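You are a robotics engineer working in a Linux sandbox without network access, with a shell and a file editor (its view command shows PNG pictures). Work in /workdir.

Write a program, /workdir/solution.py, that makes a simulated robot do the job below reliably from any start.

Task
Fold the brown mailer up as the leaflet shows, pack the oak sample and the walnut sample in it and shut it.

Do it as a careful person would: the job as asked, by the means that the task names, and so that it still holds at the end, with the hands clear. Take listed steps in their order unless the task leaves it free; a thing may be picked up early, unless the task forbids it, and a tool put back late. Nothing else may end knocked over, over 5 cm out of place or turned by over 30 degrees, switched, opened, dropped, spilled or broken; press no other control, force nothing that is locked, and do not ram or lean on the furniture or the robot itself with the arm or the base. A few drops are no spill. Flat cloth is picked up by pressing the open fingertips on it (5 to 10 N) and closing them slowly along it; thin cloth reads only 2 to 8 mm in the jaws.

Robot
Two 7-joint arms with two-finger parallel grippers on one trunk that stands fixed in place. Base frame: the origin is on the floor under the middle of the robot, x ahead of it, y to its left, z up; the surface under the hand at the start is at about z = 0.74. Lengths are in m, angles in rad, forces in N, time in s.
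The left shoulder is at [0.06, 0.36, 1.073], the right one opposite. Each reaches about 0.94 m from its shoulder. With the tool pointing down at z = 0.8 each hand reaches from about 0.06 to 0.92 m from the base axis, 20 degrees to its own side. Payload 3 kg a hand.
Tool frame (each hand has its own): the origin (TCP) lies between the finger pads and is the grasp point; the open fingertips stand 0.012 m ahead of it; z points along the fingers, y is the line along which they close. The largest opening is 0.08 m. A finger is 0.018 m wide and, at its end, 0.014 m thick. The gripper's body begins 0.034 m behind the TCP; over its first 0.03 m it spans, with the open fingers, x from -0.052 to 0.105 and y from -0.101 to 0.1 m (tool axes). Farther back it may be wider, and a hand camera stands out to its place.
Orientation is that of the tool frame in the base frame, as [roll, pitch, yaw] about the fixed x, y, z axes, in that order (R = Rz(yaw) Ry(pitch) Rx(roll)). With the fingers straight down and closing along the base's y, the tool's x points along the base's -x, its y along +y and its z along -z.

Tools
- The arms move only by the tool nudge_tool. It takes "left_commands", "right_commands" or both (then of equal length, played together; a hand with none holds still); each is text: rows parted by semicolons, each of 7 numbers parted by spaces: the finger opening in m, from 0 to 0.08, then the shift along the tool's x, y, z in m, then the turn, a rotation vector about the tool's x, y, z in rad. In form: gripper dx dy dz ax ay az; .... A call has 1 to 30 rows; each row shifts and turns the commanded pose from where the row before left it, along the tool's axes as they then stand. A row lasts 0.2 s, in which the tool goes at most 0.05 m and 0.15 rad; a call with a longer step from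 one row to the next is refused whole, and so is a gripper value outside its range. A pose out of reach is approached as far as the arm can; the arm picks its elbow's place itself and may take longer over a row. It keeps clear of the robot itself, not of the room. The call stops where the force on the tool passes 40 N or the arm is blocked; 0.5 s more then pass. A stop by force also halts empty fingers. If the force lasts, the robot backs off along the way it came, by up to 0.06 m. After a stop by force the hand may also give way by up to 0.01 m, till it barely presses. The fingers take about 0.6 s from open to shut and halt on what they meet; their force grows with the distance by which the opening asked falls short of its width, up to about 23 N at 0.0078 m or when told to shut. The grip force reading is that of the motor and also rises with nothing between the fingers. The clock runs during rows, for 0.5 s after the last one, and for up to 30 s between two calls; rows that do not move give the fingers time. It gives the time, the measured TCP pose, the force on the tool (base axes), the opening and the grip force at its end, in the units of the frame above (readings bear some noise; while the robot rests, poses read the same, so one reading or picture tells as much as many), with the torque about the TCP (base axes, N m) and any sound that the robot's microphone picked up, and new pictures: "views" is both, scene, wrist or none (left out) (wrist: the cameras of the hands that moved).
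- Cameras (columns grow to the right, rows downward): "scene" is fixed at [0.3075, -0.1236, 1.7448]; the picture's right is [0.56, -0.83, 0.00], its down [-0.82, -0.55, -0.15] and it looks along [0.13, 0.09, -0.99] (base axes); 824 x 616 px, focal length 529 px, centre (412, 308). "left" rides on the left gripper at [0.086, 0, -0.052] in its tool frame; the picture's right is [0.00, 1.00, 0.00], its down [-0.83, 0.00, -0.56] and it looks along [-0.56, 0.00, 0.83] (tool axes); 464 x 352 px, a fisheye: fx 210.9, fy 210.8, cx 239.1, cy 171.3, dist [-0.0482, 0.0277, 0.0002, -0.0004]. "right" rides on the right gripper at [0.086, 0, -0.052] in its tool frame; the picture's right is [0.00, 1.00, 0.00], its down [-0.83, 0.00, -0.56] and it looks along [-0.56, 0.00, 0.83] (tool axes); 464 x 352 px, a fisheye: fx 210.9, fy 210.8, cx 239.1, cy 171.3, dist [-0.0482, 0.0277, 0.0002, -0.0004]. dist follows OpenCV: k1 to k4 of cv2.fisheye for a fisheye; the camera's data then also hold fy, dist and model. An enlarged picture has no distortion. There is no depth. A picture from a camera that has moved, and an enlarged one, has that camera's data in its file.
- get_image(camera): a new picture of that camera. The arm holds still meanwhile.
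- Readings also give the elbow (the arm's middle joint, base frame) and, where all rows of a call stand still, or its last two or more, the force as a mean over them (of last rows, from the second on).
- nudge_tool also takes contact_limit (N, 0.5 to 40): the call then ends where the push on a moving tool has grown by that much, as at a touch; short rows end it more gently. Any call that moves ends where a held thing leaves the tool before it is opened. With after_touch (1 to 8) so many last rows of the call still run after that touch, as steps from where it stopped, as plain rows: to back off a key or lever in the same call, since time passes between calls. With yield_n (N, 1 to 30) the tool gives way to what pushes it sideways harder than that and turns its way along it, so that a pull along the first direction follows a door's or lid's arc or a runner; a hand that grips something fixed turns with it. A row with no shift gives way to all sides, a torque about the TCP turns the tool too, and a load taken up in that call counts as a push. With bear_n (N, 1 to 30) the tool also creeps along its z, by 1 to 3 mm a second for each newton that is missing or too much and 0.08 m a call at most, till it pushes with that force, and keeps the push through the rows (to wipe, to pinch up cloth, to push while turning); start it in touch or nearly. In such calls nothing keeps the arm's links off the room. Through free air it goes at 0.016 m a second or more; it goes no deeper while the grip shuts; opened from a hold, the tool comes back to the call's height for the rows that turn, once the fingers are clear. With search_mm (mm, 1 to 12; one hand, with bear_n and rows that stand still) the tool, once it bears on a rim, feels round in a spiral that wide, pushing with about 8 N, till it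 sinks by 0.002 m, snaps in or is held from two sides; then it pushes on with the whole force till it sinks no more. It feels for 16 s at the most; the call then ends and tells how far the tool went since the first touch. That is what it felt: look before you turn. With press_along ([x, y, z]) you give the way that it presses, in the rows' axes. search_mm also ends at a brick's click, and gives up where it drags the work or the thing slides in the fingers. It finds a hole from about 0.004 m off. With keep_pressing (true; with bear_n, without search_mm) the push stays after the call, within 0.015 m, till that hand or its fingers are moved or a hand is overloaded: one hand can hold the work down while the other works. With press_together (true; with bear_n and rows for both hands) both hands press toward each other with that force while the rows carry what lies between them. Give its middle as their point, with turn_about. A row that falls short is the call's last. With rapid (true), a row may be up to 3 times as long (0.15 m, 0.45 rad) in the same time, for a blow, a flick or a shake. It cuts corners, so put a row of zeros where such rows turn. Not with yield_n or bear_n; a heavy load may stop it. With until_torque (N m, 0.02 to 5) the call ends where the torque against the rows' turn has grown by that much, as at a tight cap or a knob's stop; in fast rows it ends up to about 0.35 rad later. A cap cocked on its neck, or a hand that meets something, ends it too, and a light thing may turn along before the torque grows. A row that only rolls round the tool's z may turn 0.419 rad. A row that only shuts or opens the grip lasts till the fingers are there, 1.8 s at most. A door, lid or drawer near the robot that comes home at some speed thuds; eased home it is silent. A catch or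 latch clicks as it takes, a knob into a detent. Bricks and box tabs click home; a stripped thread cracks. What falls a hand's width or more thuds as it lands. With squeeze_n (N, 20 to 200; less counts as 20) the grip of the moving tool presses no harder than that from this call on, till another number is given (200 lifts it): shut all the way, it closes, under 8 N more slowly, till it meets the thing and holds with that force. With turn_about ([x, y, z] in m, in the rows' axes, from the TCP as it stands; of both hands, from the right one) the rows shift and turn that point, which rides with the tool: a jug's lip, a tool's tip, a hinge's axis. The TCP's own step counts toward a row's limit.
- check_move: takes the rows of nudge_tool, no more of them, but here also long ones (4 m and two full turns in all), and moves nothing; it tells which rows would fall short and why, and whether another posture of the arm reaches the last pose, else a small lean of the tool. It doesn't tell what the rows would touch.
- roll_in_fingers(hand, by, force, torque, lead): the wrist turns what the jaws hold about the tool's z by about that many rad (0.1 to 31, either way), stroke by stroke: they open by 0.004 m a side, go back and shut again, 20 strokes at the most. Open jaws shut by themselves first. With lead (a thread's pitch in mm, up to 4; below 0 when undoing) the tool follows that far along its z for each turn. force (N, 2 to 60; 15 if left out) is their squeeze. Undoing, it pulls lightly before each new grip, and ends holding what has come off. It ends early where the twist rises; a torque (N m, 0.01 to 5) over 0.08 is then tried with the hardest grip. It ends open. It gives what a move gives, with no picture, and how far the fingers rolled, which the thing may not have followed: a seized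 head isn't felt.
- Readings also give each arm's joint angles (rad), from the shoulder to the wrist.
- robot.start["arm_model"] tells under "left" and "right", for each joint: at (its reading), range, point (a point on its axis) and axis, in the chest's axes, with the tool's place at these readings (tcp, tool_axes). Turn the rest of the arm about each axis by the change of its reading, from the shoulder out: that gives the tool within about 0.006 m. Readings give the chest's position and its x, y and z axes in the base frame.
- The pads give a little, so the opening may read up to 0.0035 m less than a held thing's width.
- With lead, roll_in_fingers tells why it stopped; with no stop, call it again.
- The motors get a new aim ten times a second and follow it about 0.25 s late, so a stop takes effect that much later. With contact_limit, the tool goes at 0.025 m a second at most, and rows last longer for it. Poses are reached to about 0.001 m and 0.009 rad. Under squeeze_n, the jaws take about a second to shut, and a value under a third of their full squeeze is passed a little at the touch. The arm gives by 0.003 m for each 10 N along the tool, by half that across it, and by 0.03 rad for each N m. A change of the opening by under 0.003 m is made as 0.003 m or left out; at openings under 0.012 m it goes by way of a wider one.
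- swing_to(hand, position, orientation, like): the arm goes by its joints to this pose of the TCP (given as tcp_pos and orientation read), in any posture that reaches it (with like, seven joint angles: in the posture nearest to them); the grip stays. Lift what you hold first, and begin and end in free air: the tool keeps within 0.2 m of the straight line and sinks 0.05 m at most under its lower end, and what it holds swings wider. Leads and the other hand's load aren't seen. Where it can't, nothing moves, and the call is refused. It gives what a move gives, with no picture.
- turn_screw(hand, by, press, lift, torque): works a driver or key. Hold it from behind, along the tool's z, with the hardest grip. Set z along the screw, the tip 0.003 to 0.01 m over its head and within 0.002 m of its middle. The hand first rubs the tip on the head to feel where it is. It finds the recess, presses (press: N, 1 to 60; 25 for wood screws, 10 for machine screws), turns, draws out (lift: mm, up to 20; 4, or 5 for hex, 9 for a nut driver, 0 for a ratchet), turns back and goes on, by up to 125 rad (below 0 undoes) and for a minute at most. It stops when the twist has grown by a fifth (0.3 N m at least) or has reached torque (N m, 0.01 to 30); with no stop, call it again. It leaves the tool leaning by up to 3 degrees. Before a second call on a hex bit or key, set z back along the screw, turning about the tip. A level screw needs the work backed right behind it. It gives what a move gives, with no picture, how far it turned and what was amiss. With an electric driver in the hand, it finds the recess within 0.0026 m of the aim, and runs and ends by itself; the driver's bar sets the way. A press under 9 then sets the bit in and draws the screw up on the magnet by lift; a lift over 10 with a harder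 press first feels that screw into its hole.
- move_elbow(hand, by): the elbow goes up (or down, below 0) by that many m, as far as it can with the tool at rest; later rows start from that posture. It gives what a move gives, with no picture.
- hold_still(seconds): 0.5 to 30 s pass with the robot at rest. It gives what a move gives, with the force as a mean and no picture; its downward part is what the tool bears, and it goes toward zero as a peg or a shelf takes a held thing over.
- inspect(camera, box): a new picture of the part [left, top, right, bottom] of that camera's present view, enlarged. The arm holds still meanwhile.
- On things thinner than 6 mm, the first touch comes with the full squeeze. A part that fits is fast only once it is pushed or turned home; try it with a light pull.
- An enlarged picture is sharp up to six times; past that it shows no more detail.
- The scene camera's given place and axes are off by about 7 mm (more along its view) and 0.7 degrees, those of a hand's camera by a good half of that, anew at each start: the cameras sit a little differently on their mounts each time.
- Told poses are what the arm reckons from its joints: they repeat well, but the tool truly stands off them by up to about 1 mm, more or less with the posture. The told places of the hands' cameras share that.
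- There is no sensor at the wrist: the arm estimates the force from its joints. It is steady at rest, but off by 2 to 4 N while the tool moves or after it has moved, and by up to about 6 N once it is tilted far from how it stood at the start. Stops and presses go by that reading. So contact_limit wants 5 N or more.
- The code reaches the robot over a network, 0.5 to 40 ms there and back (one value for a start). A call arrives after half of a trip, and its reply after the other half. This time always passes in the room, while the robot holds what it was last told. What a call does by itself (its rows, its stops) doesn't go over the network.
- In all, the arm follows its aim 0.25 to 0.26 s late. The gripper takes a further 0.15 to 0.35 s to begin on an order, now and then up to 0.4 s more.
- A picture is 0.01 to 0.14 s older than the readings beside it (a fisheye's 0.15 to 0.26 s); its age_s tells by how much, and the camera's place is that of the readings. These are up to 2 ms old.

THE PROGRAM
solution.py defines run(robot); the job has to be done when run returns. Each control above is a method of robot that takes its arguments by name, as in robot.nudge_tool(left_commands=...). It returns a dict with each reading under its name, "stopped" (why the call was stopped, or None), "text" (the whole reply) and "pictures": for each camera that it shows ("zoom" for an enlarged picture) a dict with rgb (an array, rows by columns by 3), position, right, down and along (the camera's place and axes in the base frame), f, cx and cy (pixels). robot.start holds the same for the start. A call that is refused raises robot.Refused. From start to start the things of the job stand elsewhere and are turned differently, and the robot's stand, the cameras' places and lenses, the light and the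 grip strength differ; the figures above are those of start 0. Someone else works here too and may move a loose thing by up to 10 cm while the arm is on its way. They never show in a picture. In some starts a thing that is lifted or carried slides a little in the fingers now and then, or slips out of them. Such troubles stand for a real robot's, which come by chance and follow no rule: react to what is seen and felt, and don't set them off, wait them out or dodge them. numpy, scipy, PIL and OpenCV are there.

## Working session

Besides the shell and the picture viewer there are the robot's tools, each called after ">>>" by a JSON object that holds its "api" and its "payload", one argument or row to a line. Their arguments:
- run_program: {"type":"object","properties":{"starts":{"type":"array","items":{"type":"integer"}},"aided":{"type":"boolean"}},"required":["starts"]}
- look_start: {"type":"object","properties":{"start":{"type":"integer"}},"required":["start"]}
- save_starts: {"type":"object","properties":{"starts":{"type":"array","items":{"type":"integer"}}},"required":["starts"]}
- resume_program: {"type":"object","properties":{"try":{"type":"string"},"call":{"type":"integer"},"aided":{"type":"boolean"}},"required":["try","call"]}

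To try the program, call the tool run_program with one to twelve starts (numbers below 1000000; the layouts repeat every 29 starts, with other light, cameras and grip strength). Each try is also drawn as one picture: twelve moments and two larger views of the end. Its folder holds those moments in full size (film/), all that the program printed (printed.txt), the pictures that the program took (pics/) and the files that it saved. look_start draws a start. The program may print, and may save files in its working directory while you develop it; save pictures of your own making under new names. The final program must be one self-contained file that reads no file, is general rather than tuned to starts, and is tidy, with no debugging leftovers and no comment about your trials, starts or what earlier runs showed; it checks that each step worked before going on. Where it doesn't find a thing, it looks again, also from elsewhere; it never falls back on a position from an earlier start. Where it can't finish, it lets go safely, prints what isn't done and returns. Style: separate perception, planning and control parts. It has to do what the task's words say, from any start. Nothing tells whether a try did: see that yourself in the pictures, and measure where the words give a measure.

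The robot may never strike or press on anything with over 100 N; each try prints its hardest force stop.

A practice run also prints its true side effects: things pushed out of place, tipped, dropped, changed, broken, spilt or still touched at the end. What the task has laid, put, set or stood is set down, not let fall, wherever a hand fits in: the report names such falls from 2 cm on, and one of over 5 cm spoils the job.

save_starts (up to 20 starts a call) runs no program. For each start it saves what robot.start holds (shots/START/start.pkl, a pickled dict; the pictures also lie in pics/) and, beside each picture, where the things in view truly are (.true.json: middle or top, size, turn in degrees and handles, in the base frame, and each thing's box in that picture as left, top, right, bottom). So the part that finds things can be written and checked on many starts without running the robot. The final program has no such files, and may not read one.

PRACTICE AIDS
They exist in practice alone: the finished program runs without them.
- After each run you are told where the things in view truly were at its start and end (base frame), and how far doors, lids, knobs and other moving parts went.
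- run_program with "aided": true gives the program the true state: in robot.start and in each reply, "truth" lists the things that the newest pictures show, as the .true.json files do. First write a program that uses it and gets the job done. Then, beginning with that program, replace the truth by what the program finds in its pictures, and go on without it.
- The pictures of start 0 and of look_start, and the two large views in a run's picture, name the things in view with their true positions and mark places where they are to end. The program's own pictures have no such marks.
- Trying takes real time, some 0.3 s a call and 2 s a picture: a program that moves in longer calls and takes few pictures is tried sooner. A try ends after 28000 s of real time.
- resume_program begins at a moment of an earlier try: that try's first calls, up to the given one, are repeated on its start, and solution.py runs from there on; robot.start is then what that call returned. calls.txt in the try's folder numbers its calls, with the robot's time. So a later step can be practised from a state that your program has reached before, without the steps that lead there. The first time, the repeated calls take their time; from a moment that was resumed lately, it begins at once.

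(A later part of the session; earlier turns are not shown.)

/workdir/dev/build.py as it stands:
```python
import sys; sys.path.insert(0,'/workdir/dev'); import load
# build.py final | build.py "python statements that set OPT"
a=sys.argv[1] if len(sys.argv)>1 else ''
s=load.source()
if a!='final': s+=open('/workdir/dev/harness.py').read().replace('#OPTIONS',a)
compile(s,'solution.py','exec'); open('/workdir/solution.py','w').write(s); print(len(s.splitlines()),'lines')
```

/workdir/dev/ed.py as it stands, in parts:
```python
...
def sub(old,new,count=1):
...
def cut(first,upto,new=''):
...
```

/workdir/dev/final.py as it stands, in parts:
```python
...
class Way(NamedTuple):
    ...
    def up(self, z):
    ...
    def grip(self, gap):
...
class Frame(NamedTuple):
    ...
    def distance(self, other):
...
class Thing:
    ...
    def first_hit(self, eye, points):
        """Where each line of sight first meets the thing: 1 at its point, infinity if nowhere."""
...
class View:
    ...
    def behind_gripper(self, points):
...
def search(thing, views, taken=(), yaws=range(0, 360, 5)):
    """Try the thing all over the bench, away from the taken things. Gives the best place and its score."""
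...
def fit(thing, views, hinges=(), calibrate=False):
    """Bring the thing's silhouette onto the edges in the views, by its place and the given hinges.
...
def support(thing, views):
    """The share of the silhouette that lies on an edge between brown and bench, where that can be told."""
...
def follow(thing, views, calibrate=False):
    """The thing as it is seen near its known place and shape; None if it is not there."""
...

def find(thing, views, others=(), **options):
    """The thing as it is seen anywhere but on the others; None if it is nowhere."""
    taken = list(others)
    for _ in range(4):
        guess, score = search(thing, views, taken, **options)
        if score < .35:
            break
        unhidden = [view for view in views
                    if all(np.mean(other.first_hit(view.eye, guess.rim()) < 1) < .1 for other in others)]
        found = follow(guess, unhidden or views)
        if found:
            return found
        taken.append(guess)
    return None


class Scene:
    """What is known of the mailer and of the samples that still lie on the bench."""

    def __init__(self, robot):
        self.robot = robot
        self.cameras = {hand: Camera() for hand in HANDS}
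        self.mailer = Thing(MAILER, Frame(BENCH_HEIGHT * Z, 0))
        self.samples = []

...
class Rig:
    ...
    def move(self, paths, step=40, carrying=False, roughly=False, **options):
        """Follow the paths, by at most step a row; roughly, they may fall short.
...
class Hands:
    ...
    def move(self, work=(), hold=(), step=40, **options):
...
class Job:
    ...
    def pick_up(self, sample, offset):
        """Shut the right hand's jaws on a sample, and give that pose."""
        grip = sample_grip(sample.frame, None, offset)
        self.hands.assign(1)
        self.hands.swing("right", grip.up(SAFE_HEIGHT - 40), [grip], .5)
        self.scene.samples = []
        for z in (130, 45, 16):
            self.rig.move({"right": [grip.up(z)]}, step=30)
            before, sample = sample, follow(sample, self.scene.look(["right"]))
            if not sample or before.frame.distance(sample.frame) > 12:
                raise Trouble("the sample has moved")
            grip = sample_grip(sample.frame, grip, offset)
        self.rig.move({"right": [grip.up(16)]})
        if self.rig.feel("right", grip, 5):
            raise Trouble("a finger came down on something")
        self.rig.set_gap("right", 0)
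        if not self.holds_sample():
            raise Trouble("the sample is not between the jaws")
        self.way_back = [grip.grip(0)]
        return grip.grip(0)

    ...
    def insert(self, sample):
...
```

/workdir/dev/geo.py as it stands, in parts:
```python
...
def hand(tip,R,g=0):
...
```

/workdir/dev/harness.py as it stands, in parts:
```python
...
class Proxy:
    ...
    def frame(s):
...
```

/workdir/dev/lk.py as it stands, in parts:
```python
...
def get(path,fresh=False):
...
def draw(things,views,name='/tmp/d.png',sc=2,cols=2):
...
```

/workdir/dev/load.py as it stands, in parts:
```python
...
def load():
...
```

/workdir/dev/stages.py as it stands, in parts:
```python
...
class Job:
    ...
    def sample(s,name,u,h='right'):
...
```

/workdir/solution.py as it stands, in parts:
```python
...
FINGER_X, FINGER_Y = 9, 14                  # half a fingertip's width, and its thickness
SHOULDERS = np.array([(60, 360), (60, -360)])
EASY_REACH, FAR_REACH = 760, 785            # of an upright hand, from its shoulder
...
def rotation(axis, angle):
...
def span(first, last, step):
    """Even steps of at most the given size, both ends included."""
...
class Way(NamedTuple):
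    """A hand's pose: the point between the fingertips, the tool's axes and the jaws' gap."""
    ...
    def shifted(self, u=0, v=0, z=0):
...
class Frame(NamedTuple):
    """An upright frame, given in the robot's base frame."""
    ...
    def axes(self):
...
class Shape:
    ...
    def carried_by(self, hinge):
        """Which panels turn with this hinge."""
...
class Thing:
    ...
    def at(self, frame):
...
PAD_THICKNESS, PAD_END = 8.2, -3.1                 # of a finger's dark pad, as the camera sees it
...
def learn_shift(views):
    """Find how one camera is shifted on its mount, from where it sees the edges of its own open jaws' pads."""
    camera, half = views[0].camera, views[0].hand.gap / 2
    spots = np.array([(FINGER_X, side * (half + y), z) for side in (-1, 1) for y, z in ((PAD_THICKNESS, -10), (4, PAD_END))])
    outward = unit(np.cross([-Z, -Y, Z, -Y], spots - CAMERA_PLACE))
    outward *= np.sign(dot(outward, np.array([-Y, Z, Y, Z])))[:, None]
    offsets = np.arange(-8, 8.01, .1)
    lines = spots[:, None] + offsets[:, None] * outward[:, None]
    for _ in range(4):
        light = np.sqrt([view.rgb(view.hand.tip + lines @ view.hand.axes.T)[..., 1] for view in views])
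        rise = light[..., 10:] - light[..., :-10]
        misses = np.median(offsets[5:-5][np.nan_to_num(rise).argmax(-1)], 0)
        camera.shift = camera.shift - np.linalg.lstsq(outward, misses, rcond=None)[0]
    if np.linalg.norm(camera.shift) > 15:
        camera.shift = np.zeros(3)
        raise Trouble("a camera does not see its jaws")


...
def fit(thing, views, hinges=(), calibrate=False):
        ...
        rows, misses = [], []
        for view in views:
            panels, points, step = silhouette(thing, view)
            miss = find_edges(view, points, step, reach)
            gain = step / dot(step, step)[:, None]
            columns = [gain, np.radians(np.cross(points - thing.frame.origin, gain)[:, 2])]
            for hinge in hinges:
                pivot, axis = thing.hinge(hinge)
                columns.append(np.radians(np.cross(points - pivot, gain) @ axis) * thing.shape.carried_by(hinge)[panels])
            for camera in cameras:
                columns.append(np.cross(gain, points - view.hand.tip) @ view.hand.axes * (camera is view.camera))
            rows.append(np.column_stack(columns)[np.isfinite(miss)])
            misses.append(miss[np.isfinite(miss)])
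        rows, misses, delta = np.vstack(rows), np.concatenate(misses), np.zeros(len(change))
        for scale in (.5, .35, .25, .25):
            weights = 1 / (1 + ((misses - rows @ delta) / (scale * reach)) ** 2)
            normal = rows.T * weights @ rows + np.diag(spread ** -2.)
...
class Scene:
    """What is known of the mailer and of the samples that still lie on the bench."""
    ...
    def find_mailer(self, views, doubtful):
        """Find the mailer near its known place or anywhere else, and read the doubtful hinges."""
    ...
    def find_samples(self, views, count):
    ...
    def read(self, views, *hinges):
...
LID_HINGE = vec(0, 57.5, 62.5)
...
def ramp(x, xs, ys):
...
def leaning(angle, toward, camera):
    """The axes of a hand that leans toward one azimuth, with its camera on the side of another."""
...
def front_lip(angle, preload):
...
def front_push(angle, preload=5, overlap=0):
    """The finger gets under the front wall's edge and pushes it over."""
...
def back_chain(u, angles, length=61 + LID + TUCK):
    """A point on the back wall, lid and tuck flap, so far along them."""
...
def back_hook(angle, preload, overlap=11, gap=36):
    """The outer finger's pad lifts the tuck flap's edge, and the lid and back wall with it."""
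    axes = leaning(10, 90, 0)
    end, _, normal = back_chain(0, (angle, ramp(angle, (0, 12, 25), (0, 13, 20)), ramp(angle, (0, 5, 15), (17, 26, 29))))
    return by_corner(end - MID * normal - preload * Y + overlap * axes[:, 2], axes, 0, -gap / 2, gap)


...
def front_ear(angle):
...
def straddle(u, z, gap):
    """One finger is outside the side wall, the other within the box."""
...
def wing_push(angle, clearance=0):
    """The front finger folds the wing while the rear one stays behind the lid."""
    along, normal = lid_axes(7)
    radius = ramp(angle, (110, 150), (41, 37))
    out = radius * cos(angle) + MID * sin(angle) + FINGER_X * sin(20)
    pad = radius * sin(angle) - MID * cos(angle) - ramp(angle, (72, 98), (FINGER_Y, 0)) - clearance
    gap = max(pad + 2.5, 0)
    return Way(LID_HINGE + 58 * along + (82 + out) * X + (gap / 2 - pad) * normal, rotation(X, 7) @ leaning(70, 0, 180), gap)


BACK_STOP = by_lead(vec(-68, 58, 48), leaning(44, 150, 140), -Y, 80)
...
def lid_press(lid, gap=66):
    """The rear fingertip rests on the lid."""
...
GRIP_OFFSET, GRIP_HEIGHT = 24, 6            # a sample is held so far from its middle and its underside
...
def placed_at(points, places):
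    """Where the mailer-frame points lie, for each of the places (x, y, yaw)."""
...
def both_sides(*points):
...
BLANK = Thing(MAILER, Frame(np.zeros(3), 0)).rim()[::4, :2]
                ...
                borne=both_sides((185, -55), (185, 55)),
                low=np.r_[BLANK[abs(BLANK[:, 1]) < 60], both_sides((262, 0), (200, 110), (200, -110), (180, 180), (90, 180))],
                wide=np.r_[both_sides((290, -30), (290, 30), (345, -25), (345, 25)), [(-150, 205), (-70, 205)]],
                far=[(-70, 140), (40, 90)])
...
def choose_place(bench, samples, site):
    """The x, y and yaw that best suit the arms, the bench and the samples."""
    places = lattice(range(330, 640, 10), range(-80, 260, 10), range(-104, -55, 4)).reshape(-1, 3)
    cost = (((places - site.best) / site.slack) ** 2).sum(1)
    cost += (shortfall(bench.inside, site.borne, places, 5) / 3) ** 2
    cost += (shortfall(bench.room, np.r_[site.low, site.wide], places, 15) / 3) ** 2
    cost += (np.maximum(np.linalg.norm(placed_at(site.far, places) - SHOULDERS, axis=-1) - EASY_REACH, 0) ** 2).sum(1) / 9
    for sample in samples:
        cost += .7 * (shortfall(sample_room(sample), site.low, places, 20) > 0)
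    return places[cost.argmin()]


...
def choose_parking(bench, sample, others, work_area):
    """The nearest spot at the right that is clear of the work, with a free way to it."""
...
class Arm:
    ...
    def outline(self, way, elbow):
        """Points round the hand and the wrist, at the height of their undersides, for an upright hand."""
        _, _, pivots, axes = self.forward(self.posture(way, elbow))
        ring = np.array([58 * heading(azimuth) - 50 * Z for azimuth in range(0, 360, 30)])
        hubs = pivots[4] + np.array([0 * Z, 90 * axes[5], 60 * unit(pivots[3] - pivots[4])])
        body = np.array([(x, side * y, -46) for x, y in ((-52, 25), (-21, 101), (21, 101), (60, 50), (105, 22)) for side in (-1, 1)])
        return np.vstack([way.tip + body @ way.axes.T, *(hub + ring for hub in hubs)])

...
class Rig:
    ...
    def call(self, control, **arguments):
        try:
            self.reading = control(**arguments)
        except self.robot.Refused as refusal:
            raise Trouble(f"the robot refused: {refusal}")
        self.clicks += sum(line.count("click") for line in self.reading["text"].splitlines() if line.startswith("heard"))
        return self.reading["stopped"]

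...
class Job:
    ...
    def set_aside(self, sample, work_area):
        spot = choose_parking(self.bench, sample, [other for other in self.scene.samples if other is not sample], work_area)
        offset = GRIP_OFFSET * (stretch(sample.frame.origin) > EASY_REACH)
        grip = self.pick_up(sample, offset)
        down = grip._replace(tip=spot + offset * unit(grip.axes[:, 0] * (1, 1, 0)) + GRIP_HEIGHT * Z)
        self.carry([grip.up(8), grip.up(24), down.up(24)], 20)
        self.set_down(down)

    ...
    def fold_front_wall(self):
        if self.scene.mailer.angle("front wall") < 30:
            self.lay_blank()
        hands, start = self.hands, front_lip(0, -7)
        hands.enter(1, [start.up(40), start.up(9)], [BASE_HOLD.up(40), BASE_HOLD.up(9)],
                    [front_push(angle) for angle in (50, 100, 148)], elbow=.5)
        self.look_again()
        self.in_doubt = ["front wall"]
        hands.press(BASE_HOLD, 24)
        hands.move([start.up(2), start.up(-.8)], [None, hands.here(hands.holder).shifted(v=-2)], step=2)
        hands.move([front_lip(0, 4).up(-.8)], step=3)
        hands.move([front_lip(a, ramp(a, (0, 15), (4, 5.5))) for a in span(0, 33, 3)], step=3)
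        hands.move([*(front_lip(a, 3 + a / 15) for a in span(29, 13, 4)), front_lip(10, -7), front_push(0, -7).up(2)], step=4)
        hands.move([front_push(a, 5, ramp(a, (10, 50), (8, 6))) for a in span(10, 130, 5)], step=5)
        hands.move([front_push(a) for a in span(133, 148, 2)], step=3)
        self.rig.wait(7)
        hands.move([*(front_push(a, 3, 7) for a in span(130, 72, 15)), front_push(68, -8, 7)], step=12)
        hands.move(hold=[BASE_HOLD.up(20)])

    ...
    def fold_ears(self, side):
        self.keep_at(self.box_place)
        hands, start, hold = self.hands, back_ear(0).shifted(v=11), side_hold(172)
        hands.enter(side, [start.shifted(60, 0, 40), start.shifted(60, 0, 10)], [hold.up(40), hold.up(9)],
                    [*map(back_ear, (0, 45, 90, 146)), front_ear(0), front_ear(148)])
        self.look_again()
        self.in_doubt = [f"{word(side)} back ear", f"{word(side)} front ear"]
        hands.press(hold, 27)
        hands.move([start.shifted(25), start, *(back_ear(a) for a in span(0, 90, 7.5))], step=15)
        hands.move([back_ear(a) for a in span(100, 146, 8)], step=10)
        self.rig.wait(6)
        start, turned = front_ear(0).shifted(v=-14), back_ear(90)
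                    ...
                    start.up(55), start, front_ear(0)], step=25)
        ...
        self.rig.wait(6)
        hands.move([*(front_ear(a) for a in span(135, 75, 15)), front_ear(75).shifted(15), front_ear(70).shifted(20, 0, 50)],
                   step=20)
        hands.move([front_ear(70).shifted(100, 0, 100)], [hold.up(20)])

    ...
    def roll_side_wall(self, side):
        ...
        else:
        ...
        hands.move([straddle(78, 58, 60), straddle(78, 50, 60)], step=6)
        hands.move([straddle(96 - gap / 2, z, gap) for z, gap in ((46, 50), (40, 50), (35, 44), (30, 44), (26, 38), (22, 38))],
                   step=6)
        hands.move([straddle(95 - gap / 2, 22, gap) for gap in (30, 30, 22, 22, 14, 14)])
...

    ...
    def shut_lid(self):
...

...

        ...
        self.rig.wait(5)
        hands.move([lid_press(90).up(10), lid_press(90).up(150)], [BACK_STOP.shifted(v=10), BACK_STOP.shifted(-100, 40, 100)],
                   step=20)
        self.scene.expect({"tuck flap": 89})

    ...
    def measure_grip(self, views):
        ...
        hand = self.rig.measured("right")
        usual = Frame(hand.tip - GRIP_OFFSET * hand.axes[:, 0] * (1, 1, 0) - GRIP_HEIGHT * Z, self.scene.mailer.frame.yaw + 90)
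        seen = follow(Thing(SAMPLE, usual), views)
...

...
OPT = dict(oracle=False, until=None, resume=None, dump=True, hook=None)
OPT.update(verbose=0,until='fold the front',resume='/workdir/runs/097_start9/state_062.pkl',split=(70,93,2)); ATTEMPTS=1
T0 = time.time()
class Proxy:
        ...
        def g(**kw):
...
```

View /tmp/d.png

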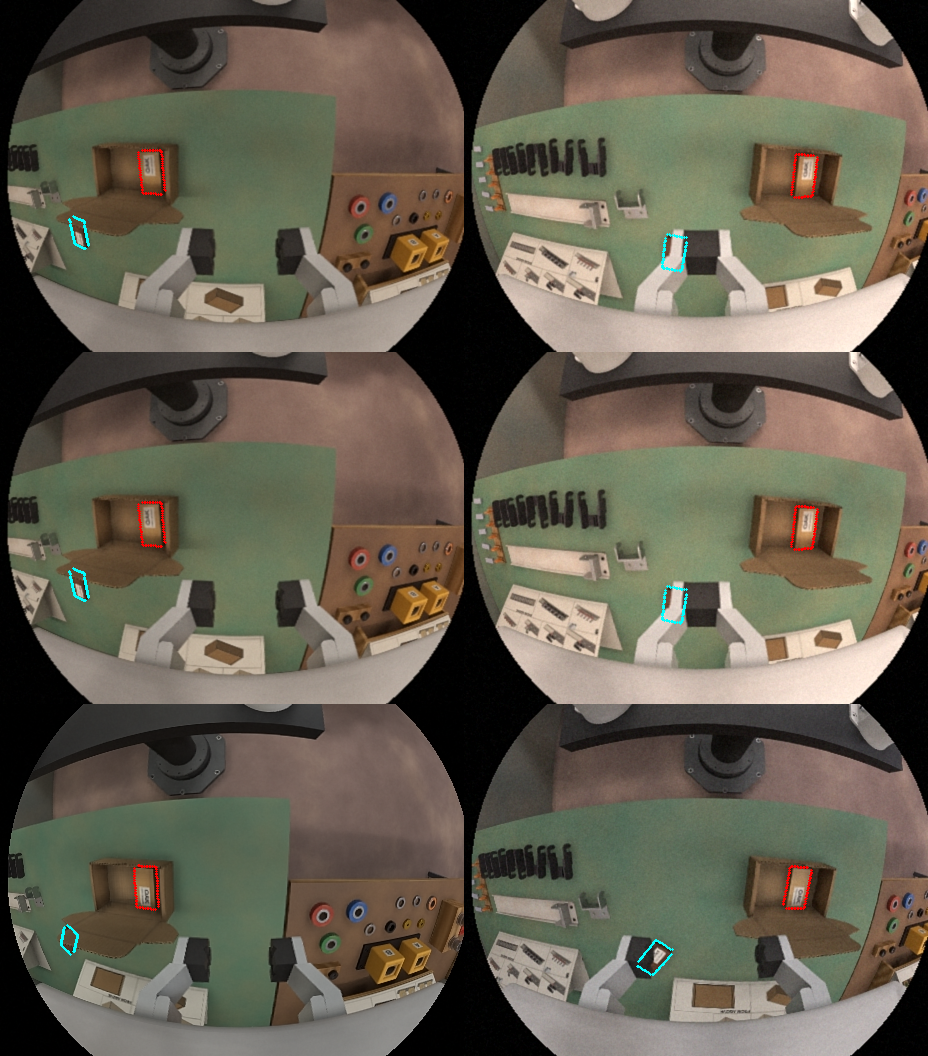

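```bash
cd /workdir && python3 - <<'EOF'
import sys; sys.path.insert(0,'dev')
from ed import *
cut('def find(thing, views, others=(), **options):','class Scene:','''def in_plain_view(thing, view, others):
    """Whether the thing is near enough to the camera, and not much of it is hidden."""
    rim = thing.rim()
    hidden = np.any([view.behind_gripper(rim), *(other.first_hit(view.eye, rim) < 1 for other in others)], 0)
    return hidden.mean() < .4 and np.linalg.norm(thing.frame.origin - view.eye) < 620


def find(thing, views, others=(), **options):
    """The thing as it is seen anywhere but on the others; None if it is nowhere."""
    taken = list(others)
    for _ in range(4):
        guess, score = search(thing, views, taken, **options)
        if score < .35:
            break
        plain = [view for view in views if in_plain_view(guess, view, others)]
        found = follow(guess, plain) if plain else None
        if found:
            return found
        taken.append(guess)
    return None


''')
sub('''        for z in (130, 45, 16):
            self.rig.move({"right": [grip.up(z)]}, step=30)''','''        for z, tolerance in ((130, 25), (45, 12), (16, 12)):
            self.rig.move({"right": [grip.up(z)]}, step=30)''')
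sub('before.frame.distance(sample.frame) > 12:','before.frame.distance(sample.frame) > tolerance:')
EOF
timeout 280 python3 dev/hid.py '097_*' > /tmp/hid1.txt 2>&1; paste -d'|' /tmp/hid0.txt <(cut -d' ' -f2- /tmp/hid1.txt) | sed 's/097_start//; s/look_//; s/.pkl//' | grep -n "MISS\|EXTRA\|e[3-9]\.\|e[0-9][0-9]"; wc -l /tmp/hid1.txt; cat dev/dry.py | head -30
```

```text
10:11/426 1 MISSING |1 MISSING 
11:11/429 1 MISSING |1 MISSING 
12:11/434 1 MISSING |1 MISSING 
20:5/317 2 e3.7 s0.73 e1.6 s0.95  |2 e2.7 s0.73 e0.4 s0.95  
22:5/343 2 e3.2 s0.73 e1.8 s0.95  |2 e2.2 s0.73 e0.8 s0.95  
23:5/378 1 e3.4 s0.75  |1 e2.6 s0.75  
27:6/268 2 e0.5 s0.96 e1.1 s0.66  |2 e0.4 s0.96 MISSING 
28:6/303 1 e10.7 s0.59  |1 MISSING 
36 /tmp/hid1.txt
"""kinematic dry run of the real Job: python3 dev/dry.py flat|box x y yaw ..."""
import sys; sys.path.insert(0,'/workdir/dev')
import numpy as np,pickle,load,fake
F=load.load(); S=pickle.load(open('/workdir/shots/0/start.pkl','rb'))
def make(place):
    f=fake.Fake(); f.start={**S,**f.start}; j=F.Job(f); sc=j.scene
    sc.mailer=F.Thing(F.MAILER,F.frame_at(place,740.3)); j.flat_place=j.box_place=np.array(place,float)
    sc.look=lambda *a:[]; sc.follow_mailer=lambda *a,**k:True; sc.read=lambda *a:None; sc.find_mailer=lambda *a:True; sc.find_samples=lambda *a:True
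    j.rig.press=lambda h,w,n:j.rig.move({h:[w]}); j.rig.width=lambda h:3 if j.loose==2 else 49; j.seat_side_wall=lambda side:(j.hands.move([F.straddle(90,20,0),F.straddle(90,120,30)]),setattr(j.rig,"clicks",j.rig.clicks+2))
    j.hands.go_to(F.LOOKOUTS[0]); return f,j
def run(kind,place):
    f,j=make(place); out=[]
    for title,step in list(j.steps())[5:]:
        flat=title in ("fold the front wall","raise the tuck flap's edge","fold the back wall")
        if flat!=(kind=='flat') or title.startswith('pack'): continue
        f.reset(); step(); W=f.worst; bad=[]
        if W['err'][0]>1: bad.append('err%s'%(W['err'][:2],))
        if W['lim'][0]<.04: bad.append('lim%s'%(W['lim'][:2],))
        if W['gap'][0]<15: bad.append('gap%s'%(W['gap'][:3],))
        if bad: out.append(title[-14:]+':'+' '.join(bad))
    return out
if __name__=='__main__':
    a=np.array(sys.argv[2:],float).reshape(-1,3)
    for p in a: print(sys.argv[1],p,run(sys.argv[1],p),flush=True)
```

```bash
cd /workdir && cat > dev/surv.py <<'EOF'
import sys,glob,pickle; sys.path.insert(0,'/workdir/dev')
from lk import *
for d in sorted(sum([glob.glob('/workdir/runs/'+a) for a in sys.argv[1:]],[])):
    fs=sorted(glob.glob(d+'/look_*.pkl')); St=[pickle.load(open(f,'rb'))['step'] for f in fs[:12]]
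    D=get(fs[0]); sc=F.Scene(None); ok=sc.find_mailer(D['V'],[]); e=sc.mailer.frame.distance(D['T'].frame)
    Ds=[get(f) for f,s in zip(fs,St) if s.startswith('choose')]
    true=[np.array(q['centre'][:2])*1e3 for k,q in Ds[-1]['truth'].items() if 'sample' in k]
    sc.mailer=Ds[-1]['E']; out=[]
    V=[]
    for k in (2,1,0):
        V+=Ds[k]['V']; n=sc.find_samples(V,2)
        if n: break
    print(d[14:],ok,'%.1f'%e,'lookouts',3-k,n,*['%.1f'%min(np.linalg.norm(s.frame.origin[:2]-t) for t in true) for s in sc.samples],flush=True)
EOF
timeout 550 python3 dev/surv.py '097_*' '095_*' | paste - - ; python3 dev/build.py final; awk 'length>120{print FILENAME":"FNR": "length}' src/*.py; python3 - <<'EOF'
import ast,re
s=open('/workdir/solution.py').read(); t=ast.parse(s)
names=set()
for n in ast.walk(t):
    if isinstance(n,(ast.FunctionDef,ast.ClassDef)): names.add(n.name)
    if isinstance(n,ast.Name) and isinstance(n.ctx,ast.Store): names.add(n.id)
    if isinstance(n,ast.Attribute) and isinstance(n.ctx,ast.Store): names.add(n.attr)
print([n for n in names if len(re.findall(r'\b%s\b'%n,s))<2])
for f in ast.walk(t):
    if isinstance(f,ast.FunctionDef):
        used={n.id for n in ast.walk(f) if isinstance(n,ast.Name) and isinstance(n.ctx,ast.Load)}
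        st={n.id for n in ast.walk(f) if isinstance(n,ast.Name) and isinstance(n.ctx,ast.Store)}|{a.arg for a in f.args.args}
        u=st-used-{'_','self'}
        if u: print(f.name,u)
EOF
```

```text
095_start11 True 10.5 lookouts 1 True 1.3 1.0	095_start16 True 2.7 lookouts 1 True 1.1 0.1
095_start2 True 7.3 lookouts 1 True 0.8 0.5	095_start23 True 4.9 lookouts 1 True 0.4 1.9
095_start25 True 1.1 lookouts 1 True 1.8 0.5	095_start28 True 4.9 lookouts 1 True 1.3 0.7
095_start3 True 6.4 lookouts 1 True 2.1 1.8	095_start4 True 0.4 lookouts 1 True 1.1 0.8
097_start0 True 4.5 lookouts 1 True 1.0 0.7	097_start1 True 7.7 lookouts 1 True 0.6 0.7
097_start10 True 12.1 lookouts 1 True 0.3 0.9	097_start11 True 10.5 lookouts 1 True 1.6 1.3
097_start13 True 5.2 lookouts 1 True 0.1 1.8	097_start14 True 6.0 lookouts 1 True 1.0 1.0
097_start15 True 2.3 lookouts 1 True 1.6 1.2	097_start5 True 2.2 lookouts 1 True 1.0 1.4
097_start6 True 2.7 lookouts 1 True 0.6 0.9	097_start7 True 3.0 lookouts 1 True 1.1 0.3
097_start8 False 512.3 lookouts 1 True 1.7 0.6	097_start9 True 5.5 lookouts 1 True 0.9 0.4
1937 lines
src/p1_perception.py:92: 125
src/p1_perception.py:224: 121
src/p3_paths.py:120: 121
src/p3_paths.py:204: 125
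src/p4_places.py:66: 126
src/p4_places.py:85: 122
src/p4_places.py:249: 133
src/p5_control.py:36: 121
src/p6_job.py:182: 124
src/p6_job.py:250: 126
src/p6_job.py:316: 125
src/p6_job.py:359: 127
src/p6_job.py:431: 126
src/p6_job.py:503: 127
[]
```

```bash
cd /workdir && head -5 runs/097_start8/printed.txt | cut -c1-160; ls runs/097_start8 | grep look | head -4; python3 - <<'EOF'
import sys; sys.path.insert(0,'dev')
from lk import *
fs=sorted(glob.glob('runs/097_start8/look_*.pkl'))
D=get(fs[0]); sc=F.Scene(None); g,s=F.search(sc.mailer,D['V']); print(g.frame,s,D['T'].frame)
for v in D['V']: print(F.in_plain_view(g,v,()),v.behind_gripper(g.rim()).mean(),np.linalg.norm(g.frame.origin-v.eye))
t=F.fit(g,D['V']); print(t.frame,F.support(t,D['V']))
draw([t,D['T']],D['V'],sc=1)
EOF
```

```text
   (fit sup 0.00)
   (fit sup 0.36)
   (fit sup 0.17)
   (fit sup 0.00)
   follow 18 True sup 0.84 err [-3.5 -4.5  0.3] -0.3
look_006.pkl
look_011.pkl
look_018.pkl
look_025.pkl
Frame(origin=array([460., 225., 740.]), yaw=175) 0.6902423 Frame(origin=array([462.38, 220.59, 740.3 ]), yaw=np.float64(-6.7060339116266094))
True 0.001364256480218281 441.75972473246924
True 0.01637107776261937 561.4647075906939
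Frame(origin=array([456.02, 215.15, 740.  ]), yaw=np.float64(173.1370169652964)) 0.3630573248407643
```

View /tmp/d.png

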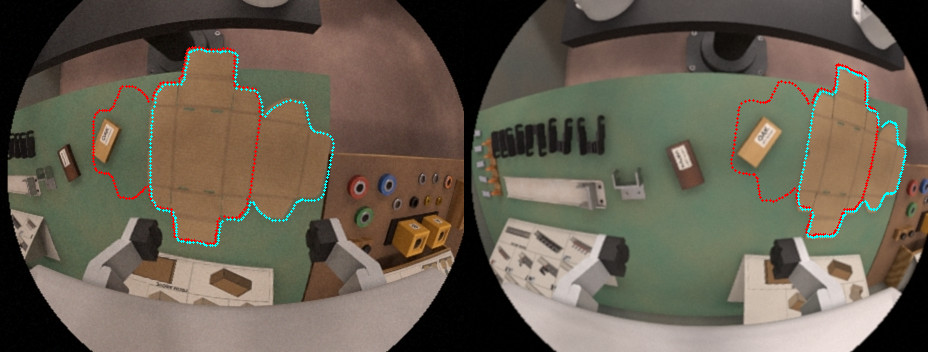

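```bash
cd /workdir && python3 - <<'EOF'
import sys; sys.path.insert(0,'dev')
from ed import *
sub('''        found = follow(guess, plain) if plain else None
        if found:
            return found
''','''        half_turned = guess.at(Frame(guess.frame.origin, guess.frame.yaw + 180))
        found = plain and (follow(guess, plain) or follow(half_turned, plain))
        if found:
            return found
''')
sub('''    spots = np.array([(FINGER_X, side * (half + y), z) for side in (-1, 1) for y, z in ((PAD_THICKNESS, -10), (4, PAD_END))])''',
'''    spots = np.array([(FINGER_X, side * (half + y), z)
                      for side in (-1, 1) for y, z in ((PAD_THICKNESS, -10), (4, PAD_END))])''')
sub('''                columns.append(np.radians(np.cross(points - pivot, gain) @ axis) * thing.shape.carried_by(hinge)[panels])''',
'''                carried = thing.shape.carried_by(hinge)[panels]
                columns.append(np.radians(np.cross(points - pivot, gain) @ axis) * carried)''')
sub('''    end, _, normal = back_chain(0, (angle, ramp(angle, (0, 12, 25), (0, 13, 20)), ramp(angle, (0, 5, 15), (17, 26, 29))))''',
'''    lid, tuck = ramp(angle, (0, 12, 25), (0, 13, 20)), ramp(angle, (0, 5, 15), (17, 26, 29))
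    end, _, normal = back_chain(0, (angle, lid, tuck))''')
sub('''    return Way(LID_HINGE + 58 * along + (82 + out) * X + (gap / 2 - pad) * normal, rotation(X, 7) @ leaning(70, 0, 180), gap)''',
'''    tip = LID_HINGE + 58 * along + (82 + out) * X + (gap / 2 - pad) * normal
    return Way(tip, rotation(X, 7) @ leaning(70, 0, 180), gap)''')
sub('''                low=np.r_[BLANK[abs(BLANK[:, 1]) < 60], both_sides((262, 0), (200, 110), (200, -110), (180, 180), (90, 180))],''',
'''                low=np.r_[BLANK[abs(BLANK[:, 1]) < 60],
                          both_sides((262, 0), (200, 110), (200, -110), (180, 180), (90, 180))],''')
sub('''    cost += (np.maximum(np.linalg.norm(placed_at(site.far, places) - SHOULDERS, axis=-1) - EASY_REACH, 0) ** 2).sum(1) / 9''',
'''    reach = np.linalg.norm(placed_at(site.far, places) - SHOULDERS, axis=-1)
    cost += (np.maximum(reach - EASY_REACH, 0) ** 2).sum(1) / 9''')
sub('''        body = np.array([(x, side * y, -46) for x, y in ((-52, 25), (-21, 101), (21, 101), (60, 50), (105, 22)) for side in (-1, 1)])''',
'''        body = np.array([(x, side * y, -46) for side in (-1, 1)
                         for x, y in ((-52, 25), (-21, 101), (21, 101), (60, 50), (105, 22))])''')
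sub('''        self.clicks += sum(line.count("click") for line in self.reading["text"].splitlines() if line.startswith("heard"))''',
'''        sounds = [line for line in self.reading["text"].splitlines() if line.startswith("heard")]
        self.clicks += sum(line.count("click") for line in sounds)''')
sub('''        spot = choose_parking(self.bench, sample, [other for other in self.scene.samples if other is not sample], work_area)''',
'''        others = [other for other in self.scene.samples if other is not sample]
        spot = choose_parking(self.bench, sample, others, work_area)''')
sub('''        hands.move([*(front_lip(a, 3 + a / 15) for a in span(29, 13, 4)), front_lip(10, -7), front_push(0, -7).up(2)], step=4)''',
'''        hands.move([*(front_lip(a, 3 + a / 15) for a in span(29, 13, 4)), front_lip(10, -7), front_push(0, -7).up(2)],
                   step=4)''')
sub('''        hands.move([*(front_ear(a) for a in span(135, 75, 15)), front_ear(75).shifted(15), front_ear(70).shifted(20, 0, 50)],
                   step=20)''','''        hands.move([*(front_ear(a) for a in span(135, 75, 15)),
                    front_ear(75).shifted(15), front_ear(70).shifted(20, 0, 50)], step=20)''')
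sub('''        hands.move([straddle(96 - gap / 2, z, gap) for z, gap in ((46, 50), (40, 50), (35, 44), (30, 44), (26, 38), (22, 38))],
                   step=6)''','''        hands.move([straddle(96 - gap / 2, z, gap)
                    for z, gap in ((46, 50), (40, 50), (35, 44), (30, 44), (26, 38), (22, 38))], step=6)''')
sub('''        hands.move([lid_press(90).up(10), lid_press(90).up(150)], [BACK_STOP.shifted(v=10), BACK_STOP.shifted(-100, 40, 100)],
                   step=20)''','''        hands.move([lid_press(90).up(10), lid_press(90).up(150)],
                   [BACK_STOP.shifted(v=10), BACK_STOP.shifted(-100, 40, 100)], step=20)''')
sub('''        usual = Frame(hand.tip - GRIP_OFFSET * hand.axes[:, 0] * (1, 1, 0) - GRIP_HEIGHT * Z, self.scene.mailer.frame.yaw + 90)''',
'''        middle = hand.tip - GRIP_OFFSET * hand.axes[:, 0] * (1, 1, 0) - GRIP_HEIGHT * Z
        usual = Frame(middle, self.scene.mailer.frame.yaw + 90)''')
EOF
timeout 300 python3 dev/surv.py 097_start8 097_start0; python3 dev/build.py final; awk 'length>120{print FILENAME":"FNR": "length}' src/*.py; md5sum solution.py; grep -n "open(\|pickle\|truth\|import" solution.py
```

```text
097_start0 True 4.5 lookouts 1 True 1.0 0.7
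097_start8 True 8.4 lookouts 1 True 1.7 0.6
1949 lines
882cd28bff3ef605f1584fd3f3fce520  solution.py
7:from functools import partial
8:from typing import NamedTuple
10:import cv2
11:import numpy as np
12:from scipy.spatial.transform import Rotation
```

>>> {"api": "run_program", "payload": {
  "starts": [133,134,136,137,138,140,142,143,128,135,119,141],
  "aided": false
}}

```text
start 133: the program ran to its end; ended at 782 s after 423 calls; force stops 0; side effects: none; picture: runs/100_start133/film.png
truly, at the start (base frame, m): brown mailer middle [0.44, 0.094, 0.741], turned -25.0 degrees; oak sample middle [0.319, -0.216, 0.748], turned -35.0 degrees; brown mailer inside top [0.442, 0.098, 0.743], turned -25.0 degrees; walnut sample middle [0.461, -0.228, 0.748], turned 96.0 degrees; brown mailer back wall middle [0.477, 0.174, 0.741], turned to -0.0 degrees (shut 90.0, open 0.0); brown mailer right back ear middle [0.58, 0.124, 0.741], turned to 0.0 degrees (shut 90.0, open 0.0); brown mailer right outer wall middle [0.553, 0.042, 0.741], turned to -0.0 degrees (shut 90.0, open 0.0); brown mailer lid middle [0.512, 0.251, 0.741], turned to -0.0 degrees (shut 90.0, open 0.0); brown mailer right lid wing middle [0.607, 0.208, 0.741], turned to 0.0 degrees (shut 90.0, open 0.0); brown mailer right wall top middle [0.584, 0.028, 0.741], turned to 0.0 degrees (shut 90.0, open 0.0); brown mailer left back ear middle [0.372, 0.22, 0.741], turned to 0.0 degrees (shut 90.0, open 0.0); brown mailer front wall middle [0.404, 0.016, 0.741], turned to 0.0 degrees (shut 90.0, open 0.0); end bracket middle [0.475, -0.388, 0.757], turned 5.0 degrees; brown mailer right inner wall middle [0.614, 0.014, 0.741], turned to 0.0 degrees (shut 90.0, open 0.0);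 brown mailer right front ear middle [0.509, -0.032, 0.741], turned to -0.0 degrees (shut 90.0, open 0.0); brown mailer left outer wall middle [0.328, 0.146, 0.741], turned to -0.0 degrees (shut 90.0, open 0.0)
truly, at the end (base frame, m): brown mailer right wall top middle [0.522, -0.017, 0.803], turned to 88.4 degrees (shut 90.0, open 0.0); brown mailer right lid wing middle [0.523, -0.009, 0.778], turned to 90.2 degrees (shut 90.0, open 0.0); brown mailer right outer wall middle [0.523, -0.021, 0.772], turned to 89.5 degrees (shut 90.0, open 0.0); brown mailer right inner wall middle [0.522, -0.014, 0.773], turned to 90.9 degrees (shut 90.0, open 0.0); brown mailer left wall top middle [0.52, 0.163, 0.803], turned to 89.9 degrees (shut 90.0, open 0.0); mailer leaflet middle [0.82, 0.107, 0.873], turned -91.0 degrees; brown mailer lid middle [0.522, 0.073, 0.8], turned to 91.4 degrees (shut 90.0, open 0.0); brown mailer left lid wing middle [0.521, 0.155, 0.778], turned to 89.0 degrees (shut 90.0, open 0.0); brown mailer left outer wall middle [0.52, 0.166, 0.772], turned to 89.5 degrees (shut 90.0, open 0.0); brown mailer left inner wall middle [0.52, 0.159, 0.773], turned to 89.4 degrees (shut 90.0, open 0.0); brown mailer front wall middle [0.465, 0.072, 0.772], turned to 89.3 degrees (shut 90.0, open 0.0); brown mailer back wall middle [0.577, 0.073, 0.772], turned to 91.0 degrees (shut 90.0, open 0.0); knurled screw middle [0.668, 0.493, 0.764], turned 90.0 degrees; screw stand middle [0.668, 0.523, 0.753], turned -90.0 degrees; knurled screw middle [0.668, 0.553, 0.764], turned 90.0 degrees; end bracket middle [0.475, -0.388, 0.757], turned 5.0 degrees
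truly, parts that move: brown mailer back wall turns from 90 (shut) to 0 (open) degrees: -0 at the start, -0 to 144 on the way, 91 at the end; brown mailer right back ear turns from 90 (shut) to 0 (open) degrees: 0 at the start, -17.6 to 143.3 on the way, 89.5 at the end; brown mailer right outer wall turns from 90 (shut) to 0 (open) degrees: -0 at the start, -1 to 90.4 on the way, 89.5 at the end; brown mailer lid turns from 90 (shut) to 0 (open) degrees: -0 at the start, -0 to 91.4 on the way, 91.4 at the end; brown mailer right lid wing turns from 90 (shut) to 0 (open) degrees: 0 at the start, 0 to 151.7 on the way, 90.2 at the end; brown mailer right wall top turns from 90 (shut) to 0 (open) degrees: 0 at the start, -0.3 to 97.8 on the way, 88.4 at the end; brown mailer left back ear turns from 90 (shut) to 0 (open) degrees: 0 at the start, -17.6 to 142.8 on the way, 89.5 at the end; brown mailer front wall turns from 90 (shut) to 0 (open) degrees: 0 at the start, 0 to 140.3 on the way, 89.3 at the end
The samples are packed and the mailer is shut.

start 134: the program ran to its end; ended at 793 s after 440 calls; force stops 0; side effects: none; picture: runs/100_start134/film.png
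truly, at the start (base frame, m): brown mailer middle [0.413, 0.091, 0.741], turned -121.0 degrees; oak sample middle [0.421, -0.269, 0.748], turned -90.0 degrees; brown mailer inside top [0.417, 0.089, 0.743], turned -121.0 degrees; walnut sample middle [0.674, -0.27, 0.748], turned 26.0 degrees; brown mailer left lid wing middle [0.615, 0.09, 0.741], turned to 0.0 degrees (shut 90.0, open 0.0); brown mailer left back ear middle [0.546, 0.145, 0.741], turned to 0.0 degrees (shut 90.0, open 0.0); end bracket middle [0.525, -0.438, 0.757], turned 5.0 degrees; brown mailer lid middle [0.561, 0.001, 0.741], turned to -0.0 degrees (shut 90.0, open 0.0); brown mailer left outer wall middle [0.478, 0.197, 0.741], turned to -0.0 degrees (shut 90.0, open 0.0); brown mailer left wall top middle [0.495, 0.226, 0.741], turned to 0.0 degrees (shut 90.0, open 0.0); brown mailer back wall middle [0.488, 0.046, 0.741], turned to -0.0 degrees (shut 90.0, open 0.0); brown mailer left inner wall middle [0.512, 0.254, 0.741], turned to 0.0 degrees (shut 90.0, open 0.0); brown mailer tuck flap middle [0.631, -0.041, 0.741], turned to -0.0 degrees (shut 90.0, open 0.0); mailer leaflet middle [0.868, 0.025, 0.873], turned -89.0 degrees; brown mailer left front ear middle [0.4, 0.234, 0.741], turned to -0.0 degrees (shut 90.0, open 0.0); chain link middle [0.413, -0.525, 0.757], turned 0.0 degrees
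truly, at the end (base frame, m): brown mailer right wall top middle [0.514, -0.05, 0.802], turned to 93.8 degrees (shut 90.0, open 0.0); brown mailer right lid wing middle [0.515, -0.043, 0.778], turned to 89.0 degrees (shut 90.0, open 0.0); brown mailer right outer wall middle [0.513, -0.054, 0.772], turned to 89.6 degrees (shut 90.0, open 0.0); brown mailer right inner wall middle [0.514, -0.047, 0.772], turned to 85.5 degrees (shut 90.0, open 0.0); brown mailer left wall top middle [0.527, 0.13, 0.803], turned to 89.1 degrees (shut 90.0, open 0.0); brown mailer lid middle [0.52, 0.04, 0.8], turned to 91.3 degrees (shut 90.0, open 0.0); brown mailer left lid wing middle [0.527, 0.122, 0.778], turned to 89.5 degrees (shut 90.0, open 0.0); brown mailer left outer wall middle [0.527, 0.133, 0.772], turned to 89.5 degrees (shut 90.0, open 0.0); brown mailer left inner wall middle [0.526, 0.126, 0.773], turned to 90.2 degrees (shut 90.0, open 0.0); brown mailer front wall middle [0.463, 0.044, 0.772], turned to 89.3 degrees (shut 90.0, open 0.0); mailer leaflet middle [0.868, 0.025, 0.873], turned -89.0 degrees; knurled screw middle [0.718, 0.443, 0.764], turned 90.0 degrees; brown mailer back wall middle [0.576, 0.036, 0.772], turned to 91.1 degrees (shut 90.0, open 0.0); screw stand middle [0.718, 0.473, 0.753], turned -90.0 degrees; knurled screw middle [0.718, 0.503, 0.764], turned 90.0 degrees; red sanding drum middle [0.543, 0.443, 0.75], turned 90.0 degrees
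truly, parts that move: brown mailer left lid wing turns from 90 (shut) to 0 (open) degrees: 0 at the start, 0 to 151.1 on the way, 89.5 at the end; brown mailer left back ear turns from 90 (shut) to 0 (open) degrees: 0 at the start, -14.7 to 143.3 on the way, 89.5 at the end; brown mailer lid turns from 90 (shut) to 0 (open) degrees: -0 at the start, -0 to 91.3 on the way, 91.3 at the end; brown mailer left outer wall turns from 90 (shut) to 0 (open) degrees: -0 at the start, -0 to 90.4 on the way, 89.5 at the end; brown mailer left wall top turns from 90 (shut) to 0 (open) degrees: 0 at the start, -0.3 to 99.2 on the way, 89.1 at the end; brown mailer back wall turns from 90 (shut) to 0 (open) degrees: -0 at the start, -0 to 143.1 on the way, 91.1 at the end; brown mailer left inner wall turns from 90 (shut) to 0 (open) degrees: 0 at the start, 0 to 104.5 on the way, 90.2 at the end; brown mailer tuck flap turns from 90 (shut) to 0 (open) degrees: -0 at the start, -18.7 to 117.8 on the way, 88.3 at the end
Could not fold the front wall: the front wall stands at 6 degrees
The samples are packed and the mailer is shut.

start 136: the program ran to its end; ended at 816 s after 463 calls; force stops 0; side effects: none; picture: runs/100_start136/film.png
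truly, at the start (base frame, m): brown mailer middle [0.525, 0.232, 0.741], turned -93.0 degrees; oak sample middle [0.421, -0.16, 0.748], turned 110.0 degrees; brown mailer inside top [0.529, 0.232, 0.743], turned -93.0 degrees; walnut sample middle [0.618, -0.053, 0.748], turned 91.0 degrees; brown mailer left front ear middle [0.446, 0.352, 0.741], turned to -0.0 degrees (shut 90.0, open 0.0); brown mailer front wall middle [0.438, 0.237, 0.741], turned to 0.0 degrees (shut 90.0, open 0.0); brown mailer right inner wall middle [0.514, 0.042, 0.741], turned to 0.0 degrees (shut 90.0, open 0.0); brown mailer right wall top middle [0.516, 0.075, 0.741], turned to 0.0 degrees (shut 90.0, open 0.0); brown mailer left outer wall middle [0.532, 0.356, 0.741], turned to -0.0 degrees (shut 90.0, open 0.0); brown mailer left wall top middle [0.534, 0.39, 0.741], turned to 0.0 degrees (shut 90.0, open 0.0); brown mailer right outer wall middle [0.518, 0.109, 0.741], turned to -0.0 degrees (shut 90.0, open 0.0); brown mailer left inner wall middle [0.536, 0.423, 0.741], turned to 0.0 degrees (shut 90.0, open 0.0); end bracket middle [0.575, -0.238, 0.757], turned 5.0 degrees; brown mailer right front ear middle [0.433, 0.123, 0.741], turned to -0.0 degrees (shut 90.0, open 0.0); brown mailer right back ear middle [0.604, 0.113, 0.741], turned to 0.0 degrees (shut 90.0, open 0.0); brown mailer left back ear middle [0.617, 0.342, 0.741], turned to 0.0 degrees (shut 90.0, open 0.0)
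truly, at the end (base frame, m): brown mailer middle [0.516, 0.06, 0.741], turned -93.0 degrees; brown mailer right wall top middle [0.512, -0.03, 0.803], turned to 88.5 degrees (shut 90.0, open 0.0); brown mailer right lid wing middle [0.513, -0.022, 0.778], turned to 89.0 degrees (shut 90.0, open 0.0); brown mailer right outer wall middle [0.512, -0.033, 0.772], turned to 89.5 degrees (shut 90.0, open 0.0); brown mailer right inner wall middle [0.512, -0.026, 0.773], turned to 90.8 degrees (shut 90.0, open 0.0); brown mailer left wall top middle [0.521, 0.151, 0.803], turned to 89.8 degrees (shut 90.0, open 0.0); brown mailer lid middle [0.517, 0.06, 0.8], turned to 90.9 degrees (shut 90.0, open 0.0); mailer leaflet middle [0.927, 0.205, 0.873], turned -90.0 degrees; brown mailer left lid wing middle [0.521, 0.143, 0.778], turned to 89.3 degrees (shut 90.0, open 0.0); brown mailer left outer wall middle [0.521, 0.154, 0.772], turned to 89.5 degrees (shut 90.0, open 0.0); brown mailer left inner wall middle [0.521, 0.147, 0.773], turned to 89.5 degrees (shut 90.0, open 0.0); brown mailer front wall middle [0.46, 0.063, 0.772], turned to 89.2 degrees (shut 90.0, open 0.0); brown mailer tuck flap middle [0.463, 0.063, 0.771], turned to 88.7 degrees (shut 90.0, open 0.0); end bracket middle [0.575, -0.238, 0.757], turned 5.0 degrees; brown mailer back wall middle [0.572, 0.058, 0.772], turned to 91.2 degrees (shut 90.0, open 0.0); chain link middle [0.463, -0.325, 0.757], turned 0.0 degrees
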